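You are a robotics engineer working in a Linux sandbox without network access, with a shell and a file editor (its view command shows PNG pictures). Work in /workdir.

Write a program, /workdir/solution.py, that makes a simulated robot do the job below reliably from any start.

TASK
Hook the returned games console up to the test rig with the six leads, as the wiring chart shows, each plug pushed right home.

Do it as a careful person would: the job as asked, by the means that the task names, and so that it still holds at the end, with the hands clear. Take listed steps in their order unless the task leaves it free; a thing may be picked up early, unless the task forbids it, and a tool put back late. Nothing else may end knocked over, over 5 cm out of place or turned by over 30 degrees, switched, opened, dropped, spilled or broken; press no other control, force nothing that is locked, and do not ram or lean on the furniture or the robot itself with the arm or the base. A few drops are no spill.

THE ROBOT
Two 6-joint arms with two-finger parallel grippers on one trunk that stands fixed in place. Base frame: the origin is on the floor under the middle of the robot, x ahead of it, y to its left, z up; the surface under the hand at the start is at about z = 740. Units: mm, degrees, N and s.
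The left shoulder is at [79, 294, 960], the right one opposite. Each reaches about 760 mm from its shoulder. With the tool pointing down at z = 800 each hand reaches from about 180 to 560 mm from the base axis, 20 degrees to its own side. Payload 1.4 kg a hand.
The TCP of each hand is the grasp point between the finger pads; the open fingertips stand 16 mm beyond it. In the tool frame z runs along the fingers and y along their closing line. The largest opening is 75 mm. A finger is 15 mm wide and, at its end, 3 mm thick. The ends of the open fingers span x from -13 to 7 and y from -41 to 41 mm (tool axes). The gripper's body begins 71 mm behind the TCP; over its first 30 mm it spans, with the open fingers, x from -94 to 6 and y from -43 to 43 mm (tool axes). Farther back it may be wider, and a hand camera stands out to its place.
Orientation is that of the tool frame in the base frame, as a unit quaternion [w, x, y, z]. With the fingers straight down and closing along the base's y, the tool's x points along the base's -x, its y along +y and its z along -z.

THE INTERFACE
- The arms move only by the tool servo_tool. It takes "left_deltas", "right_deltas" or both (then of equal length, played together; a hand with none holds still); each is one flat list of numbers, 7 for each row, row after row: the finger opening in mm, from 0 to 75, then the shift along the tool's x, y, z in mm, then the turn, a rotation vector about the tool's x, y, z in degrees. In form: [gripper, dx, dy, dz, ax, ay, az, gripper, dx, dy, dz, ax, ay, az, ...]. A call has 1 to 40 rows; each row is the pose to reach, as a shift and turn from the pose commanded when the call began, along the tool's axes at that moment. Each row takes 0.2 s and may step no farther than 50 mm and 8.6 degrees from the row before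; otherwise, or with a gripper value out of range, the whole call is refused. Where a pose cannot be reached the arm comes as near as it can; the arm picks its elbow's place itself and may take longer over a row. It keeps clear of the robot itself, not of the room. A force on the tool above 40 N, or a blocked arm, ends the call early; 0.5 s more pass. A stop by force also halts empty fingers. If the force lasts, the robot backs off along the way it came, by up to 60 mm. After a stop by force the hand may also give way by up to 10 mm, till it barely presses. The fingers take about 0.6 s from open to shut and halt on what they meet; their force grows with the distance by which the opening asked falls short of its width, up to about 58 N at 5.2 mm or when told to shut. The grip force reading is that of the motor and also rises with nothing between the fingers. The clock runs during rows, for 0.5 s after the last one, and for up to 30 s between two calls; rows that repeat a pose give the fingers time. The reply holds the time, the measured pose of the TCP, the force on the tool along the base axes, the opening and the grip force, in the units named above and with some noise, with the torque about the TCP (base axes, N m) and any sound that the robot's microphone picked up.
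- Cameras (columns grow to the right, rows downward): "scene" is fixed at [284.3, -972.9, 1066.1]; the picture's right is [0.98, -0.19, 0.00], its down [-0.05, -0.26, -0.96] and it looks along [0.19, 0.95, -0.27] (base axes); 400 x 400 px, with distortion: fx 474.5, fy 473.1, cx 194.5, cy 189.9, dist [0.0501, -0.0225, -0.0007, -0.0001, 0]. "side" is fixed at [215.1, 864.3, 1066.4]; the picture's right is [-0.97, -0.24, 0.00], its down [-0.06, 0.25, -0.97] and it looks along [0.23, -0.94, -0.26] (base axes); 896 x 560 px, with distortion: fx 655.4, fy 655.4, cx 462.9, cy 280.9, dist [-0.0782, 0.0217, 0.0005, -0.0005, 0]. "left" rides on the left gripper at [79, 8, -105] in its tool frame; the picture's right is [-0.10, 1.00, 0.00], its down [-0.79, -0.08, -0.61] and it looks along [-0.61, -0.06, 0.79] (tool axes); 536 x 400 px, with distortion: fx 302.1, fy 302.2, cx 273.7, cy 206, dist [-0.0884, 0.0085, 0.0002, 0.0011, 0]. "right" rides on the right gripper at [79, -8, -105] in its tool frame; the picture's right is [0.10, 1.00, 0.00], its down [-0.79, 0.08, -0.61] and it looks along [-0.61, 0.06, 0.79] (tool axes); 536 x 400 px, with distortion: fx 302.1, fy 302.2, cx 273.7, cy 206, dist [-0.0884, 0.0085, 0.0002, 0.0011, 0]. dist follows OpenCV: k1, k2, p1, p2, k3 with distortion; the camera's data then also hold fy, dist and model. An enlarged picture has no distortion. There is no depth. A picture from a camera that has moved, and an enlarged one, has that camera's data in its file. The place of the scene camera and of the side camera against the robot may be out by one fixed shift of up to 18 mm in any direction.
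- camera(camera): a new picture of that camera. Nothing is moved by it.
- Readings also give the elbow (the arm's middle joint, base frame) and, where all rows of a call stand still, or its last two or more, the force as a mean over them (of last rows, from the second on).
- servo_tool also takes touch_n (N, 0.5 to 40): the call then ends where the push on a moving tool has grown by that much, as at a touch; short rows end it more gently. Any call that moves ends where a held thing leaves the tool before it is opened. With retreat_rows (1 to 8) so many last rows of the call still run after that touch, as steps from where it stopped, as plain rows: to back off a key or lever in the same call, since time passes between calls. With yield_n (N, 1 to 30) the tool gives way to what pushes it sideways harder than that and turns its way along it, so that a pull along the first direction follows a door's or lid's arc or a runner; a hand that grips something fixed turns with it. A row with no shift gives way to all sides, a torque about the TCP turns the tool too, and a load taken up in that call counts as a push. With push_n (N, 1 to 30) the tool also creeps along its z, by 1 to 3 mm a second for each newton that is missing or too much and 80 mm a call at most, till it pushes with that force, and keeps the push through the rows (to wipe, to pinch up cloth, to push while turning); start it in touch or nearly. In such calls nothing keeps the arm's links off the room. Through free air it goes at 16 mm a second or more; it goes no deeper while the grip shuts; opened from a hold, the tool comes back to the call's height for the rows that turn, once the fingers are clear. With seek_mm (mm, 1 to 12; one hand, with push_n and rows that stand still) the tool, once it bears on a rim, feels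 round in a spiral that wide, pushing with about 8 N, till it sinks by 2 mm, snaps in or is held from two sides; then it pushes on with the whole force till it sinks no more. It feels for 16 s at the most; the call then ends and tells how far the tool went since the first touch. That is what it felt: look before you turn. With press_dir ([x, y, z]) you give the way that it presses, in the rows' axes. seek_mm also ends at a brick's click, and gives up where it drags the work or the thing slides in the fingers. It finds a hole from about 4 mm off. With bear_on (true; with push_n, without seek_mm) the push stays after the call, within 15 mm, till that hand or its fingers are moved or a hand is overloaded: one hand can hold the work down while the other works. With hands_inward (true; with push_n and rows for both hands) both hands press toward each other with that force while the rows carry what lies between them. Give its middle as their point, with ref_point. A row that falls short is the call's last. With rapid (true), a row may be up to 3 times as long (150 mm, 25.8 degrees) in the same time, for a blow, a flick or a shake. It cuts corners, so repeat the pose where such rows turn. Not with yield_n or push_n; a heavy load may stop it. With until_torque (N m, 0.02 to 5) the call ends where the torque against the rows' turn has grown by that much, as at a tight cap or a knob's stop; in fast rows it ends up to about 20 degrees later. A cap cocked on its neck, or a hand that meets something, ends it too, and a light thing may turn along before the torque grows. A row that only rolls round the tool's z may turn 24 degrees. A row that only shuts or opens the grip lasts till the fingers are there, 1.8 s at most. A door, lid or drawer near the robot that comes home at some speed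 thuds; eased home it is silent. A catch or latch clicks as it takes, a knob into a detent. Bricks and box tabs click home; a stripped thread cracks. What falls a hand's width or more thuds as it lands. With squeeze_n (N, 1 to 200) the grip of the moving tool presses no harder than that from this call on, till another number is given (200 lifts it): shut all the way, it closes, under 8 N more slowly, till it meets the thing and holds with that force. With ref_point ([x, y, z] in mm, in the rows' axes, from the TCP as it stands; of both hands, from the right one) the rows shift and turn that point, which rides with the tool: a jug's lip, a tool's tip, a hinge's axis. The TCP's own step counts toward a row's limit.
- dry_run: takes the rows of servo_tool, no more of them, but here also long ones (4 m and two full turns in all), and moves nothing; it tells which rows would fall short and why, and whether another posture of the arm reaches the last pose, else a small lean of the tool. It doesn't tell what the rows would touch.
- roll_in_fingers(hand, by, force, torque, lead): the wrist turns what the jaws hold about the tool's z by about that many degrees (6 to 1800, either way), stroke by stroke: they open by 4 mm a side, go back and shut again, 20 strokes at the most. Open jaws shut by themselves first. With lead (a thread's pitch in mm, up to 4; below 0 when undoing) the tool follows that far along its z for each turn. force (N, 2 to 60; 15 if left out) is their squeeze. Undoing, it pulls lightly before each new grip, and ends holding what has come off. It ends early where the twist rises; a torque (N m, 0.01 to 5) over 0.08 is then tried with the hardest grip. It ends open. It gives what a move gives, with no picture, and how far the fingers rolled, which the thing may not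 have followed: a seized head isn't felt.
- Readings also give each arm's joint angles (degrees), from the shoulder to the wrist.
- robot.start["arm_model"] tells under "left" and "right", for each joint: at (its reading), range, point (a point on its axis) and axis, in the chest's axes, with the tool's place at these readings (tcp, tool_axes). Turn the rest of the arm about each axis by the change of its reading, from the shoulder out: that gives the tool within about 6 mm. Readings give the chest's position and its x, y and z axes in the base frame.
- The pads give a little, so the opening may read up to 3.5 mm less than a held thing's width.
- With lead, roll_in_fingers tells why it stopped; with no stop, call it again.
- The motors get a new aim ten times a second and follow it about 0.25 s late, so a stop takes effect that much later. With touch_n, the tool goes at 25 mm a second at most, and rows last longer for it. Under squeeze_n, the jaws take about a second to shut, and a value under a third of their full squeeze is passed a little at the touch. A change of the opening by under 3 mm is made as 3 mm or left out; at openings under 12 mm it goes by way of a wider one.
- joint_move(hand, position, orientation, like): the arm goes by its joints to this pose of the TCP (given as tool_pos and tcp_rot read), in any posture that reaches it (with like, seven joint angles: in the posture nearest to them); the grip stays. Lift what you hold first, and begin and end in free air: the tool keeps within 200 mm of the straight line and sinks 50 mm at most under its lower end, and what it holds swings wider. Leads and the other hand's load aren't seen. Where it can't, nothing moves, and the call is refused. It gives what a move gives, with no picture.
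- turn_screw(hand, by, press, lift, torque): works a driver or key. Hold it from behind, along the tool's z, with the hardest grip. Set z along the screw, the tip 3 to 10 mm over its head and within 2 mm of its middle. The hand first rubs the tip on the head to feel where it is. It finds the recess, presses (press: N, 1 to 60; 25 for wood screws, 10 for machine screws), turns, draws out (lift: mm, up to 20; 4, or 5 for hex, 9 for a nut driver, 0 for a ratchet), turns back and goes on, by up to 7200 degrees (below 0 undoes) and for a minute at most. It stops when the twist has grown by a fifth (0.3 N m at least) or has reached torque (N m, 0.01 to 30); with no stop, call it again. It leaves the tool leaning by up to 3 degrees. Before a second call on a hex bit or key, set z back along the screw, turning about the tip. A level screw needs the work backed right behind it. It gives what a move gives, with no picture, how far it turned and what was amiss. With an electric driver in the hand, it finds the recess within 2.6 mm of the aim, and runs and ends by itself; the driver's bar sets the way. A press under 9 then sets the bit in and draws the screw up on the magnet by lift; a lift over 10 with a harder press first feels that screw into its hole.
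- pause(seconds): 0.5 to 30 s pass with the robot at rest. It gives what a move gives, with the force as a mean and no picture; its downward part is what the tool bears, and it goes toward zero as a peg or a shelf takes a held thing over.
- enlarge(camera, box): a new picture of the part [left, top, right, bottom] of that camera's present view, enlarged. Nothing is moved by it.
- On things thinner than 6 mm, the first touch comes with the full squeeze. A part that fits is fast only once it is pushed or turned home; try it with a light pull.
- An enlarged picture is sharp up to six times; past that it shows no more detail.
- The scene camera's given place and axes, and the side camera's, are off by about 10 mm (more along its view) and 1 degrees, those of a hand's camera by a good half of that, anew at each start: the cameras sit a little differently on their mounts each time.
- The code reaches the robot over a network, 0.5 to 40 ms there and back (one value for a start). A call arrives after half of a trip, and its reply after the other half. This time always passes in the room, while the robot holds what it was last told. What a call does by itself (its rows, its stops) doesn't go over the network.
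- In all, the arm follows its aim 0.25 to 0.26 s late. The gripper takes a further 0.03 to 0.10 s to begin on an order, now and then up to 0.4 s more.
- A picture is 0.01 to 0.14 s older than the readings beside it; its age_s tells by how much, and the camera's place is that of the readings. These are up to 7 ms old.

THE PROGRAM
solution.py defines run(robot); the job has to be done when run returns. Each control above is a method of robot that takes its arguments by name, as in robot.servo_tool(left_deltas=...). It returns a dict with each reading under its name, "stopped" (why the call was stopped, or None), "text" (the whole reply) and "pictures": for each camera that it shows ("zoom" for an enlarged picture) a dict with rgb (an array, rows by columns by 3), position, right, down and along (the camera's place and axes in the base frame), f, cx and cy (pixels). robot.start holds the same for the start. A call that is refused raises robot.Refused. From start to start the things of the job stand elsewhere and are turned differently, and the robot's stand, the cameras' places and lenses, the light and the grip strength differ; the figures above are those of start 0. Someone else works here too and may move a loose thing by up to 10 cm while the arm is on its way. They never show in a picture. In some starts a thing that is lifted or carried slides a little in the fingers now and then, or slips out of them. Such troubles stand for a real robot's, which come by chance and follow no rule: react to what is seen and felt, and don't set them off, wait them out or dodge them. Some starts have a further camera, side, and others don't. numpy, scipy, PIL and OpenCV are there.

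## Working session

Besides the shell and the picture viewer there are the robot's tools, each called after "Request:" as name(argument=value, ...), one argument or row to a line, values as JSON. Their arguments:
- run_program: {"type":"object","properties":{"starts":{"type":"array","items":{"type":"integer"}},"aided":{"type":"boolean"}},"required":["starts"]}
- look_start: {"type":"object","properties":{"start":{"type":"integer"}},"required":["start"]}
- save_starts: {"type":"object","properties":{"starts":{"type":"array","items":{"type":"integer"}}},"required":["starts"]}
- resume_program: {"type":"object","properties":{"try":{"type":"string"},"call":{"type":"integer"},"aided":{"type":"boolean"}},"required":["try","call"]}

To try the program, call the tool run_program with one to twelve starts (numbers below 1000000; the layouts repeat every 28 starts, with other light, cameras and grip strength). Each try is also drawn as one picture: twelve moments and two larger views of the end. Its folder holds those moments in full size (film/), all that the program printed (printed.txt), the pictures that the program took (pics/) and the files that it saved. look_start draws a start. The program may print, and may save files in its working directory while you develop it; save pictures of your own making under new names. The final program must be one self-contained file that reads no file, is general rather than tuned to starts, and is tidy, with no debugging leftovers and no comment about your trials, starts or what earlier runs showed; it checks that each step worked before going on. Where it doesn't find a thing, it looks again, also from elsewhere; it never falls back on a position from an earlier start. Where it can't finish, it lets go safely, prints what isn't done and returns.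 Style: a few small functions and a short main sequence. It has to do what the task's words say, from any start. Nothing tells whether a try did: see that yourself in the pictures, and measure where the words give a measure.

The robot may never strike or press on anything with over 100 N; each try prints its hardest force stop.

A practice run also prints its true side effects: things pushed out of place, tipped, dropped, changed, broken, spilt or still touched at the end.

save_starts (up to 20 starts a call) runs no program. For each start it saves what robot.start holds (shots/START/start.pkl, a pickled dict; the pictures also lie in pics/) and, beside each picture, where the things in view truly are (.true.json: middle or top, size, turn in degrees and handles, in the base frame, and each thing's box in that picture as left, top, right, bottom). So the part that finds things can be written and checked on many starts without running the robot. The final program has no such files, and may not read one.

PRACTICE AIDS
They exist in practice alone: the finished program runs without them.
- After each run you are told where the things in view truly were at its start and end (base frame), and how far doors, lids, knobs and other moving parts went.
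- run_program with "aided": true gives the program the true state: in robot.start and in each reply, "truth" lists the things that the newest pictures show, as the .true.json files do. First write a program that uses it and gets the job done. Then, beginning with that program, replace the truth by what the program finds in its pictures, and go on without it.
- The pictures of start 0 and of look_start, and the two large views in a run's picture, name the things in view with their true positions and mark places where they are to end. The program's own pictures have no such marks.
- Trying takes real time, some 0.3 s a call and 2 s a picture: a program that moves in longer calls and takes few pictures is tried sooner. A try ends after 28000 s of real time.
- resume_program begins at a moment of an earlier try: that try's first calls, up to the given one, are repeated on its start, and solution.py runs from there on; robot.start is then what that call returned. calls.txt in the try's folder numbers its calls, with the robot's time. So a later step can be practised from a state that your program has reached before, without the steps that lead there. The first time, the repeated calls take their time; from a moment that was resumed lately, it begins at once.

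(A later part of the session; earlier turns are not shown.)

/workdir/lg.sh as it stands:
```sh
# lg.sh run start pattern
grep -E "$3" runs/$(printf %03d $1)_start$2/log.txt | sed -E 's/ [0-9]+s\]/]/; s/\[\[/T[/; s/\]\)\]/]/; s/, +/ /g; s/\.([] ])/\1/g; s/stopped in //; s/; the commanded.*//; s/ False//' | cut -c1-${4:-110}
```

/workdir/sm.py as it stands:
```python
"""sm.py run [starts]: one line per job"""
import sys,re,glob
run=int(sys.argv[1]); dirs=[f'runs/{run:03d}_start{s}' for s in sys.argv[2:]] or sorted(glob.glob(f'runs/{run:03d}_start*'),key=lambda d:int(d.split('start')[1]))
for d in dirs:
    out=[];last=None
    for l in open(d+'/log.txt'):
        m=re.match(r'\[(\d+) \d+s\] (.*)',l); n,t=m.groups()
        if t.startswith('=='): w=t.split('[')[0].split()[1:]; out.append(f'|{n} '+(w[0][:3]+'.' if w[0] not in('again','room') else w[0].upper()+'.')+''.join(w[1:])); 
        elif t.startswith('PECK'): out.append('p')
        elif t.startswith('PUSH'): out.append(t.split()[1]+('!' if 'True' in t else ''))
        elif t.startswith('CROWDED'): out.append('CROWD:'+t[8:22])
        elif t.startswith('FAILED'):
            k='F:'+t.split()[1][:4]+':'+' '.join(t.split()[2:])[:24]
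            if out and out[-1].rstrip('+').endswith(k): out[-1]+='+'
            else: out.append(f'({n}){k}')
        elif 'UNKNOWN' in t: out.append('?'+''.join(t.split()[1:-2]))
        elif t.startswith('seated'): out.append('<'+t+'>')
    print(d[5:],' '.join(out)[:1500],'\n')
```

Request:
run_program(
  starts=[30,31,32,35,37,39,41,45,46,49,50,53],
  aided=true,
)

```text
start 30: the program ran to its end; ended at 1691 s after 1250 calls; force stops 0; side effects: none; picture: runs/028_start30/film.png
truly, at the start (base frame, mm): black lead middle [381.0, 168.0, 742.0]; black plug middle [348.0, 375.0, 746.0], turned 9.0 degrees; black plug middle [413.0, -38.0, 746.0], turned -171.0 degrees; red lead middle [488.0, 165.0, 742.0]; red plug middle [495.0, 372.0, 746.0], turned -2.0 degrees; red plug middle [480.0, -42.0, 746.0], turned 178.0 degrees; green lead middle [336.0, 98.0, 743.0]; green plug middle [323.0, 265.0, 746.0], turned 6.0 degrees; green plug middle [334.0, -70.0, 746.0], turned 176.0 degrees; white lead middle [445.0, -338.0, 742.0]; white plug middle [445.0, -175.0, 745.0], turned 0.0 degrees; white plug middle [445.0, -501.0, 745.0], turned 180.0 degrees; blue lead middle [495.0, -358.0, 742.0]; blue plug middle [486.0, -150.0, 745.0], turned 3.0 degrees; blue plug middle [505.0, -567.0, 745.0], turned -177.0 degrees; yellow lead middle [354.0, -326.0, 742.0]
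truly, at the end (base frame, mm): black lead middle [444.0, 169.0, 754.0]; black plug middle [518.0, 317.0, 773.0], turned -90.0 degrees; black plug middle [520.0, 19.0, 773.0], turned -92.0 degrees; red lead middle [447.0, 125.0, 748.0]; red plug middle [472.0, 326.0, 746.0], turned -18.0 degrees; red plug middle [519.0, -28.0, 774.0], turned -91.0 degrees; green lead middle [452.0, 33.0, 761.0]; green plug middle [523.0, 137.0, 774.0], turned -90.0 degrees; green plug middle [524.0, -74.0, 774.0], turned -90.0 degrees; white lead middle [442.0, -215.0, 761.0]; white plug middle [520.0, -121.0, 774.0], turned -87.0 degrees; white plug middle [518.0, -305.0, 774.0], turned -91.0 degrees; blue lead middle [425.0, -287.0, 754.0]; blue plug middle [520.0, -166.0, 774.0], turned -89.0 degrees; blue plug middle [518.0, -405.0, 774.0], turned -90.0 degrees; yellow lead middle [440.0, -360.0, 762.0]
[1135 1570s] seated 11
[1251 1691s] seated? budget

start 31: the program ran to its end; ended at 1635 s after 1250 calls; force stops 12, the hardest at 44 N; side effects: rig black lead b is still touched; picture: runs/028_start31/film.png
truly, at the start (base frame, mm): black lead middle [360.0, 193.0, 742.0]; black plug middle [358.0, 402.0, 746.0], turned 1.0 degrees; black plug middle [362.0, -16.0, 746.0], turned -179.0 degrees; red lead middle [469.0, 283.0, 742.0]; red plug middle [460.0, 490.0, 746.0], turned 2.0 degrees; red plug middle [478.0, 75.0, 746.0], turned -178.0 degrees; green lead middle [441.0, 241.0, 743.0]; green plug middle [454.0, 408.0, 746.0], turned -5.0 degrees; green plug middle [427.0, 73.0, 746.0], turned 175.0 degrees; white lead middle [445.0, -238.0, 742.0]; white plug middle [445.0, -75.0, 745.0], turned 0.0 degrees; white plug middle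 [445.0, -401.0, 745.0], turned 180.0 degrees; blue lead middle [485.0, -212.0, 742.0]; blue plug middle [479.0, -4.0, 745.0], turned 2.0 degrees; blue plug middle [492.0, -420.0, 745.0], turned -178.0 degrees; yellow lead middle [322.0, -178.0, 742.0]
truly, at the end (base frame, mm): black lead middle [430.0, 282.0, 760.0]; black plug middle [518.0, 416.0, 774.0], turned -89.0 degrees; black plug middle [512.0, 141.0, 775.0], turned -88.0 degrees; red lead middle [417.0, 205.0, 754.0]; red plug middle [517.0, 312.0, 774.0], turned -90.0 degrees; red plug middle [512.0, 95.0, 774.0], turned -88.0 degrees; green lead middle [442.0, 146.0, 762.0]; green plug middle [523.0, 237.0, 774.0], turned -90.0 degrees; green plug middle [519.0, 50.0, 774.0], turned -89.0 degrees; white lead middle [446.0, -103.0, 763.0]; white plug middle [515.0, 3.0, 774.0], turned -86.0 degrees; white plug middle [518.0, -205.0, 774.0], turned -91.0 degrees; blue lead middle [428.0, -174.0, 755.0]; blue plug middle [516.0, -43.0, 773.0], turned -87.0 degrees; blue plug middle [518.0, -305.0, 774.0], turned -90.0 degrees; yellow lead middle [449.0, -249.0, 765.0]
[1169 1527s] seated 11
[1251 1635s] seated? budget

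start 32: the program ran to its end; ended at 1615 s after 1250 calls; force stops 13, the hardest at 45 N; side effects: none; picture: runs/028_start32/film.png
truly, at the start (base frame, mm): black lead middle [349.0, 18.0, 742.0]; black plug middle [385.0, 223.0, 746.0], turned -10.0 degrees; black plug middle [312.0, -188.0, 746.0], turned 170.0 degrees; red lead middle [485.0, 141.0, 742.0]; red plug middle [491.0, 348.0, 746.0], turned -2.0 degrees; red plug middle [478.0, -67.0, 746.0], turned 178.0 degrees; green lead middle [406.0, 120.0, 743.0]; green plug middle [425.0, 287.0, 746.0], turned -7.0 degrees; green plug middle [386.0, -47.0, 746.0], turned 173.0 degrees; white lead middle [378.0, -389.0, 742.0]; white plug middle [378.0, -225.0, 745.0], turned 0.0 degrees; white plug middle [379.0, -552.0, 745.0], turned -180.0 degrees; blue lead middle [483.0, -430.0, 742.0]; blue plug middle [473.0, -221.0, 745.0], turned 3.0 degrees; blue plug middle [494.0, -638.0, 745.0], turned -177.0 degrees; yellow lead middle [323.0, -297.0, 744.0]
truly, at the end (base frame, mm): black lead middle [433.0, 127.0, 761.0]; black plug middle [518.0, 267.0, 774.0], turned -89.0 degrees; black plug middle [518.0, -15.0, 774.0], turned -93.0 degrees; red lead middle [420.0, 52.0, 754.0]; red plug middle [517.0, 162.0, 773.0], turned -90.0 degrees; red plug middle [517.0, -62.0, 775.0], turned -90.0 degrees; green lead middle [445.0, -9.0, 763.0]; green plug middle [523.0, 87.0, 774.0], turned -90.0 degrees; green plug middle [522.0, -108.0, 774.0], turned -91.0 degrees; white lead middle [444.0, -257.0, 762.0]; white plug middle [516.0, -155.0, 774.0], turned -86.0 degrees; white plug middle [518.0, -355.0, 774.0], turned -91.0 degrees; blue lead middle [426.0, -328.0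, 754.0]; blue plug middle [516.0, -201.0, 773.0], turned -88.0 degrees; blue plug middle [518.0, -455.0, 774.0], turned -91.0 degrees; yellow lead middle [444.0, -402.0, 763.0]
[1120 1428s] seated 12
[1251 1615s] seated? budget

start 35: the program ran to its end; ended at 1540 s after 1250 calls; force stops 0; side effects: none; picture: runs/028_start35/film.png
truly, at the start (base frame, mm): black lead middle [393.0, 290.0, 743.0]; black plug middle [441.0, 493.0, 746.0], turned -13.0 degrees; black plug middle [342.0, 88.0, 747.0], turned 165.0 degrees; red lead middle [366.0, 189.0, 742.0]; red plug middle [362.0, 397.0, 746.0], turned 1.0 degrees; red plug middle [371.0, -18.0, 746.0], turned 180.0 degrees; green lead middle [446.0, 227.0, 743.0]; green plug middle [461.0, 395.0, 746.0], turned -5.0 degrees; green plug middle [431.0, 60.0, 746.0], turned 175.0 degrees; white lead middle [344.0, -181.0, 742.0]; white plug middle [316.0, -20.0, 745.0], turned 10.0 degrees; white plug middle [372.0, -342.0, 745.0], turned -170.0 degrees; blue lead middle [458.0, -240.0, 743.0]; blue plug middle [445.0, -33.0, 745.0], turned 6.0 degrees; blue plug middle [424.0, -440.0, 745.0], turned 157.0 degrees; yellow lead middle [468.0, -327.0, 742.0]
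truly, at the end (base frame, mm): black lead middle [437.0, 277.0, 755.0]; black plug middle [518.0, 417.0, 774.0], turned -90.0 degrees; black plug middle [520.0, 135.0, 774.0], turned -91.0 degrees; red lead middle [420.0, 198.0, 755.0]; red plug middle [517.0, 312.0, 774.0], turned -90.0 degrees; red plug middle [518.0, 90.0, 773.0], turned -93.0 degrees; green lead middle [427.0, 115.0, 743.0]; green plug middle [443.0, 282.0, 746.0], turned -4.0 degrees; green plug middle [399.0, -51.0, 746.0], turned 168.0 degrees; white lead middle [446.0, -106.0, 764.0]; white plug middle [520.0, -4.0, 774.0], turned -88.0 degrees; white plug middle [518.0, -205.0, 774.0], turned -90.0 degrees; blue lead middle [429.0, -175.0, 755.0]; blue plug middle [520.0, -50.0, 774.0], turned -89.0 degrees; blue plug middle [518.0, -305.0, 774.0], turned -90.0 degrees; yellow lead middle [448.0, -250.0, 765.0]
[1193 1480s] seated 10
[1251 1540s] seated? budget

start 37: the program ran to its end; ended at 1662 s after 1250 calls; force stops 0; side effects: none; picture: runs/028_start37/film.png
truly, at the start (base frame, mm): black lead middle [349.0, 215.0, 742.0]; black plug middle [400.0, 417.0, 746.0], turned -16.0 degrees; black plug middle [305.0, 11.0, 746.0], turned 167.0 degrees; red lead middle [507.0, 195.0, 742.0]; red plug middle [506.0, 403.0, 746.0], turned 0.0 degrees; red plug middle [507.0, -12.0, 746.0], turned -180.0 degrees; green lead middle [366.0, 176.0, 744.0]; green plug middle [335.0, 341.0, 747.0], turned 18.0 degrees; green plug middle [373.0, 9.0, 746.0], turned -178.0 degrees; white lead middle [351.0, -226.0, 742.0]; white plug middle [354.0, -63.0, 745.0], turned -1.0 degrees; white plug middle [348.0, -390.0, 745.0], turned 179.0 degrees; blue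 lead middle [403.0, -286.0, 744.0]; blue plug middle [453.0, -86.0, 745.0], turned -20.0 degrees; blue plug middle [357.0, -488.0, 745.0], turned 165.0 degrees; yellow lead middle [404.0, -283.0, 743.0]
truly, at the end (base frame, mm): black lead middle [348.0, 215.0, 742.0]; black plug middle [400.0, 417.0, 746.0], turned -16.0 degrees; black plug middle [305.0, 11.0, 746.0], turned 167.0 degrees; red lead middle [431.0, 144.0, 755.0]; red plug middle [517.0, 262.0, 774.0], turned -90.0 degrees; red plug middle [478.0, -37.0, 752.0], turned -147.0 degrees; green lead middle [461.0, 72.0, 767.0]; green plug middle [522.0, 187.0, 774.0], turned -89.0 degrees; green plug middle [522.0, -7.0, 774.0], turned -89.0 degrees; white lead middle [328.0, -229.0, 742.0]; white plug middle [348.0, -69.0, 745.0], turned -20.0 degrees; white plug middle [347.0, -390.0, 745.0], turned -173.0 degrees; blue lead middle [359.0, -237.0, 745.0]; blue plug middle [439.0, -73.0, 746.0], turned -52.0 degrees; blue plug middle [368.0, -436.0, 745.0], turned -180.0 degrees; yellow lead middle [382.0, -279.0, 743.0]
[1251 1662s] seated? budget

start 39: the program ran to its end; ended at 1660 s after 1250 calls; force stops 5, the hardest at 43 N; side effects: none; picture: runs/028_start39/film.png
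truly, at the start (base frame, mm): black lead middle [504.0, 122.0, 742.0]; black plug middle [509.0, 330.0, 746.0], turned -1.0 degrees; black plug middle [500.0, -87.0, 746.0], turned 179.0 degrees; red lead middle [486.0, 299.0, 742.0]; red plug middle [484.0, 507.0, 746.0], turned 1.0 degrees; red plug middle [488.0, 92.0, 746.0], turned -179.0 degrees; green lead middle [387.0, 219.0, 743.0]; green plug middle [382.0, 387.0, 746.0], turned 2.0 degrees; green plug middle [392.0, 51.0, 746.0], turned -178.0 degrees; white lead middle [335.0, -178.0, 742.0]; white plug middle [331.0, -15.0, 745.0], turned 1.0 degrees; white plug middle [338.0, -342.0, 745.0], turned -179.0 degrees; blue lead middle [397.0, -227.0, 742.0]; blue plug middle [456.0, -27.0, 745.0], turned -13.0 degrees; blue plug middle [341.0, -427.0, 745.0], turned 164.0 degrees; yellow lead middle [429.0, -271.0, 744.0]
truly, at the end (base frame, mm): black lead middle [451.0, 271.0, 757.0]; black plug middle [518.0, 416.0, 773.0], turned -88.0 degrees; black plug middle [519.0, 121.0, 774.0], turned -90.0 degrees; red lead middle [424.0, 185.0, 756.0]; red plug middle [517.0, 312.0, 774.0], turned -89.0 degrees; red plug middle [516.0, 73.0, 775.0], turned -84.0 degrees; green lead middle [491.0, 126.0, 773.0]; green plug middle [523.0, 237.0, 774.0], turned -89.0 degrees; green plug middle [524.0, 30.0, 774.0], turned -92.0 degrees; white lead middle [441.0, -115.0, 765.0]; white plug middle [518.0, -18.0, 773.0], turned -85.0 degrees; white plug middle [518.0, -205.0, 774.0], turned -91.0 degrees; blue lead middle [425.0, -182.0, 757.0]; blue plug middle [519.0, -63.0, 775.0], turned -88.0 degrees; blue plug middle [518.0, -305.0, 774.0], turned -90.0 degrees; yellow lead middle [443.0, -259.0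, 755.0]
[1046 1346s] seated 12
[1251 1660s] seated? budget

start 41: the program ran to its end; ended at 1571 s after 1250 calls; force stops 3, the hardest at 40 N; side effects: none; picture: runs/028_start41/film.png
truly, at the start (base frame, mm): black lead middle [341.0, 207.0, 742.0]; black plug middle [399.0, 407.0, 746.0], turned -16.0 degrees; black plug middle [281.0, 7.0, 746.0], turned 162.0 degrees; red lead middle [480.0, 252.0, 742.0]; red plug middle [480.0, 460.0, 746.0], turned 0.0 degrees; red plug middle [480.0, 45.0, 746.0], turned -180.0 degrees; green lead middle [445.0, 252.0, 743.0]; green plug middle [445.0, 420.0, 746.0], turned 0.0 degrees; green plug middle [445.0, 84.0, 746.0], turned -180.0 degrees; white lead middle [323.0, -162.0, 744.0]; white plug middle [312.0, 1.0, 746.0], turned 5.0 degrees; white plug middle [321.0, -326.0, 745.0], turned 177.0 degrees; blue lead middle [466.0, -239.0, 742.0]; blue plug middle [444.0, -32.0, 745.0], turned 6.0 degrees; blue plug middle [487.0, -447.0, 745.0], turned -174.0 degrees; yellow lead middle [292.0, -128.0, 742.0]
truly, at the end (base frame, mm): black lead middle [442.0, 268.0, 762.0]; black plug middle [518.0, 417.0, 774.0], turned -89.0 degrees; black plug middle [520.0, 117.0, 774.0], turned -92.0 degrees; red lead middle [425.0, 189.0, 755.0]; red plug middle [517.0, 312.0, 774.0], turned -90.0 degrees; red plug middle [519.0, 71.0, 773.0], turned -91.0 degrees; green lead middle [427.0, 128.0, 754.0]; green plug middle [412.0, 289.0, 746.0], turned -4.0 degrees; green plug middle [524.0, 24.0, 774.0], turned -90.0 degrees; white lead middle [412.0, -173.0, 756.0]; white plug middle [387.0, -30.0, 747.0], turned 34.0 degrees; white plug middle [402.0, -316.0, 750.0], turned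 -168.0 degrees; blue lead middle [424.0, -185.0, 754.0]; blue plug middle [520.0, -69.0, 773.0], turned -88.0 degrees; blue plug middle [518.0, -305.0, 773.0], turned -90.0 degrees; yellow lead middle [439.0, -259.0, 760.0]
[1251 1571s] seated? budget

start 45: the program ran to its end; ended at 1605 s after 1250 calls; force stops 10, the hardest at 48 N; side effects: none; picture: runs/028_start45/film.png
truly, at the start (base frame, mm): black lead middle [380.0, 52.0, 742.0]; black plug middle [409.0, 259.0, 746.0], turned -8.0 degrees; black plug middle [349.0, -154.0, 746.0], turned 171.0 degrees; red lead middle [496.0, 138.0, 742.0]; red plug middle [490.0, 346.0, 746.0], turned 2.0 degrees; red plug middle [502.0, -69.0, 746.0], turned -178.0 degrees; green lead middle [367.0, 96.0, 743.0]; green plug middle [370.0, 264.0, 746.0], turned 0.0 degrees; green plug middle [360.0, -72.0, 749.0], turned 178.0 degrees; white lead middle [444.0, -370.0, 742.0]; white plug middle [446.0, -206.0, 745.0], turned -1.0 degrees; white plug middle [443.0, -533.0, 745.0], turned 179.0 degrees; blue lead middle [495.0, -382.0, 742.0]; blue plug middle [505.0, -174.0, 745.0], turned -3.0 degrees; blue plug middle [484.0, -590.0, 745.0], turned 177.0 degrees; yellow lead middle [420.0, -315.0, 742.0]
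truly, at the end (base frame, mm): black lead middle [439.0, 120.0, 761.0]; black plug middle [519.0, 267.0, 774.0], turned -89.0 degrees; black plug middle [520.0, -27.0, 774.0], turned -92.0 degrees; red lead middle [423.0, 42.0, 754.0]; red plug middle [517.0, 162.0, 774.0], turned -90.0 degrees; red plug middle [518.0, -73.0, 773.0], turned -91.0 degrees; green lead middle [448.0, -16.0, 765.0]; green plug middle [522.0, 87.0, 774.0], turned -90.0 degrees; green plug middle [524.0, -119.0, 774.0], turned -91.0 degrees; white lead middle [442.0, -264.0, 760.0]; white plug middle [518.0, -166.0, 773.0], turned -88.0 degrees; white plug middle [518.0, -355.0, 774.0], turned -91.0 degrees; blue lead middle [492.0, -390.0, 746.0]; blue plug middle [489.0, -181.0, 748.0], turned 68.0 degrees; blue plug middle [499.0, -598.0, 748.0], turned -92.0 degrees; yellow lead middle [425.0, -313.0, 743.0]
[915 1133s] seated 8
[1251 1605s] seated? budget

start 46: the program ran to its end; ended at 1529 s after 1250 calls; force stops 0; side effects: none; picture: runs/028_start46/film.png
truly, at the start (base frame, mm): black lead middle [345.0, 314.0, 743.0]; black plug middle [339.0, 522.0, 746.0], turned 1.0 degrees; black plug middle [381.0, 109.0, 747.0], turned -160.0 degrees; red lead middle [373.0, 237.0, 742.0]; red plug middle [376.0, 444.0, 746.0], turned -1.0 degrees; red plug middle [369.0, 30.0, 746.0], turned -179.0 degrees; green lead middle [453.0, 348.0, 743.0]; green plug middle [460.0, 516.0, 746.0], turned -2.0 degrees; green plug middle [446.0, 180.0, 746.0], turned 178.0 degrees; white lead middle [325.0, -76.0, 742.0]; white plug middle [317.0, 87.0, 745.0], turned 3.0 degrees; white plug middle [334.0, -239.0, 745.0], turned -177.0 degrees; blue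 lead middle [477.0, -182.0, 742.0]; blue plug middle [470.0, 27.0, 745.0], turned 2.0 degrees; blue plug middle [483.0, -390.0, 745.0], turned -178.0 degrees; yellow lead middle [430.0, -160.0, 742.0]
truly, at the end (base frame, mm): black lead middle [443.0, 311.0, 761.0]; black plug middle [519.0, 467.0, 774.0], turned -89.0 degrees; black plug middle [520.0, 163.0, 774.0], turned -91.0 degrees; red lead middle [436.0, 248.0, 757.0]; red plug middle [517.0, 362.0, 774.0], turned -90.0 degrees; red plug middle [518.0, 116.0, 773.0], turned -89.0 degrees; green lead middle [453.0, 179.0, 761.0]; green plug middle [523.0, 287.0, 774.0], turned -90.0 degrees; green plug middle [524.0, 71.0, 774.0], turned -91.0 degrees; white lead middle [442.0, -79.0, 773.0]; white plug middle [519.0, 23.0, 774.0], turned -86.0 degrees; white plug middle [518.0, -155.0, 774.0], turned -90.0 degrees; blue lead middle [424.0, -142.0, 755.0]; blue plug middle [520.0, -22.0, 774.0], turned -89.0 degrees; blue plug middle [518.0, -255.0, 774.0], turned -90.0 degrees; yellow lead middle [407.0, -219.0, 749.0]
[1017 1263s] seated 11
[1203 1472s] seated 11
[1251 1529s] seated? budget

start 49: the program ran to its end; ended at 1682 s after 1250 calls; force stops 0; side effects: none; picture: runs/028_start49/film.png
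truly, at the start (base frame, mm): black lead middle [377.0, 158.0, 742.0]; black plug middle [371.0, 367.0, 746.0], turned 5.0 degrees; black plug middle [367.0, -51.0, 746.0], turned 176.0 degrees; red lead middle [491.0, 256.0, 742.0]; red plug middle [495.0, 463.0, 746.0], turned -1.0 degrees; red plug middle [486.0, 48.0, 746.0], turned 179.0 degrees; green lead middle [416.0, 291.0, 743.0]; green plug middle [387.0, 456.0, 746.0], turned 10.0 degrees; green plug middle [446.0, 125.0, 746.0], turned -170.0 degrees; white lead middle [450.0, -188.0, 742.0]; white plug middle [445.0, -25.0, 745.0], turned 2.0 degrees; white plug middle [455.0, -351.0, 745.0], turned -178.0 degrees; blue lead middle [500.0, -254.0, 742.0]; blue plug middle [508.0, -46.0, 745.0], turned -2.0 degrees; blue plug middle [491.0, -462.0, 745.0], turned 178.0 degrees; yellow lead middle [365.0, -181.0, 742.0]
truly, at the end (base frame, mm): black lead middle [439.0, 267.0, 758.0]; black plug middle [518.0, 416.0, 774.0], turned -87.0 degrees; black plug middle [520.0, 122.0, 774.0], turned -92.0 degrees; red lead middle [424.0, 193.0, 754.0]; red plug middle [517.0, 312.0, 774.0], turned -90.0 degrees; red plug middle [519.0, 76.0, 774.0], turned -90.0 degrees; green lead middle [450.0, 134.0, 762.0]; green plug middle [523.0, 237.0, 774.0], turned -91.0 degrees; green plug middle [524.0, 30.0, 774.0], turned -90.0 degrees; white lead middle [443.0, -113.0, 761.0]; white plug middle [520.0, -17.0, 774.0], turned -87.0 degrees; white plug middle [518.0, -205.0, 774.0], turned -91.0 degrees; blue lead middle [424.0, -186.0, 754.0]; blue plug middle [519.0, -64.0, 774.0], turned -86.0 degrees; blue plug middle [518.0, -305.0, 774.0], turned -90.0 degrees; yellow lead middle [441.0, -259.0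, 763.0]
[998 1303s] seated 11
[1207 1622s] seated 11
[1251 1682s] seated? budget

start 50: the program ran to its end; ended at 1666 s after 1250 calls; force stops 7, the hardest at 40 N; side effects: rig white lead a is still touched; picture: runs/028_start50/film.png
truly, at the start (base frame, mm): black lead middle [395.0, 128.0, 742.0]; black plug middle [412.0, 336.0, 746.0], turned -5.0 degrees; black plug middle [377.0, -80.0, 746.0], turned 175.0 degrees; red lead middle [426.0, -11.0, 743.0]; red plug middle [487.0, 188.0, 746.0], turned -17.0 degrees; red plug middle [369.0, -210.0, 746.0], turned 164.0 degrees; green lead middle [468.0, 58.0, 743.0]; green plug middle [439.0, 223.0, 746.0], turned 9.0 degrees; green plug middle [496.0, -108.0, 746.0], turned -170.0 degrees; white lead middle [442.0, -368.0, 742.0]; white plug middle [445.0, -204.0, 745.0], turned -1.0 degrees; white plug middle [439.0, -531.0, 745.0], turned 179.0 degrees; blue lead middle [480.0, -388.0, 742.0]; blue plug middle [480.0, -180.0, 745.0], turned 0.0 degrees; blue plug middle [480.0, -596.0, 745.0], turned -180.0 degrees; yellow lead middle [392.0, -321.0, 742.0]
truly, at the end (base frame, mm): black lead middle [445.0, 116.0, 758.0]; black plug middle [519.0, 267.0, 773.0], turned -90.0 degrees; black plug middle [520.0, -35.0, 774.0], turned -91.0 degrees; red lead middle [439.0, 24.0, 757.0]; red plug middle [517.0, 162.0, 774.0], turned -91.0 degrees; red plug middle [519.0, -82.0, 774.0], turned -88.0 degrees; green lead middle [454.0, -18.0, 757.0]; green plug middle [523.0, 87.0, 774.0], turned -89.0 degrees; green plug middle [524.0, -127.0, 774.0], turned -91.0 degrees; white lead middle [423.0, -271.0, 755.0]; white plug middle [520.0, -173.0, 774.0], turned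 -90.0 degrees; white plug middle [404.0, -424.0, 745.0], turned -167.0 degrees; blue lead middle [423.0, -336.0, 755.0]; blue plug middle [519.0, -220.0, 773.0], turned -87.0 degrees; blue plug middle [518.0, -455.0, 774.0], turned -90.0 degrees; yellow lead middle [438.0, -413.0, 762.0]
[1188 1594s] seated 10
[1251 1666s] seated? budget

start 53: the program ran to its end; ended at 1707 s after 1250 calls; force stops 2, the hardest at 40 N; side effects: none; picture: runs/028_start53/film.png
truly, at the start (base frame, mm): black lead middle [323.0, 41.0, 742.0]; black plug middle [389.0, 239.0, 746.0], turned -18.0 degrees; black plug middle [257.0, -157.0, 746.0], turned 162.0 degrees; red lead middle [487.0, 143.0, 742.0]; red plug middle [496.0, 350.0, 746.0], turned -3.0 degrees; red plug middle [478.0, -65.0, 746.0], turned 177.0 degrees; green lead middle [433.0, 117.0, 743.0]; green plug middle [438.0, 285.0, 746.0], turned -2.0 degrees; green plug middle [429.0, -51.0, 746.0], turned 178.0 degrees; white lead middle [436.0, -417.0, 742.0]; white plug middle [430.0, -254.0, 745.0], turned 2.0 degrees; white plug middle [443.0, -581.0, 745.0], turned -178.0 degrees; blue lead middle [463.0, -367.0, 742.0]; blue plug middle [444.0, -159.0, 745.0], turned 5.0 degrees; blue plug middle [483.0, -574.0, 745.0], turned -175.0 degrees; yellow lead middle [362.0, -316.0, 742.0]
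truly, at the end (base frame, mm): black lead middle [437.0, 124.0, 762.0]; black plug middle [518.0, 267.0, 774.0], turned -88.0 degrees; black plug middle [519.0, -22.0, 774.0], turned -92.0 degrees; red lead middle [421.0, 50.0, 753.0]; red plug middle [517.0, 162.0, 774.0], turned -90.0 degrees; red plug middle [517.0, -68.0, 772.0], turned -93.0 degrees; green lead middle [447.0, -11.0, 761.0]; green plug middle [523.0, 87.0, 774.0], turned -90.0 degrees; green plug middle [523.0, -114.0, 774.0], turned -92.0 degrees; white lead middle [417.0, -308.0, 751.0]; white plug middle [464.0, -197.0, 746.0], turned -57.0 degrees; white plug middle [519.0, -355.0, 774.0], turned -90.0 degrees; blue lead middle [455.0, -300.0, 758.0]; blue plug middle [517.0, -207.0, 773.0], turned -89.0 degrees; blue plug middle [518.0, -455.0, 774.0], turned -90.0 degrees; yellow lead middle [441.0, -405.0, 763.0]
[1209 1647s] seated 11
[1251 1707s] seated? budget
```

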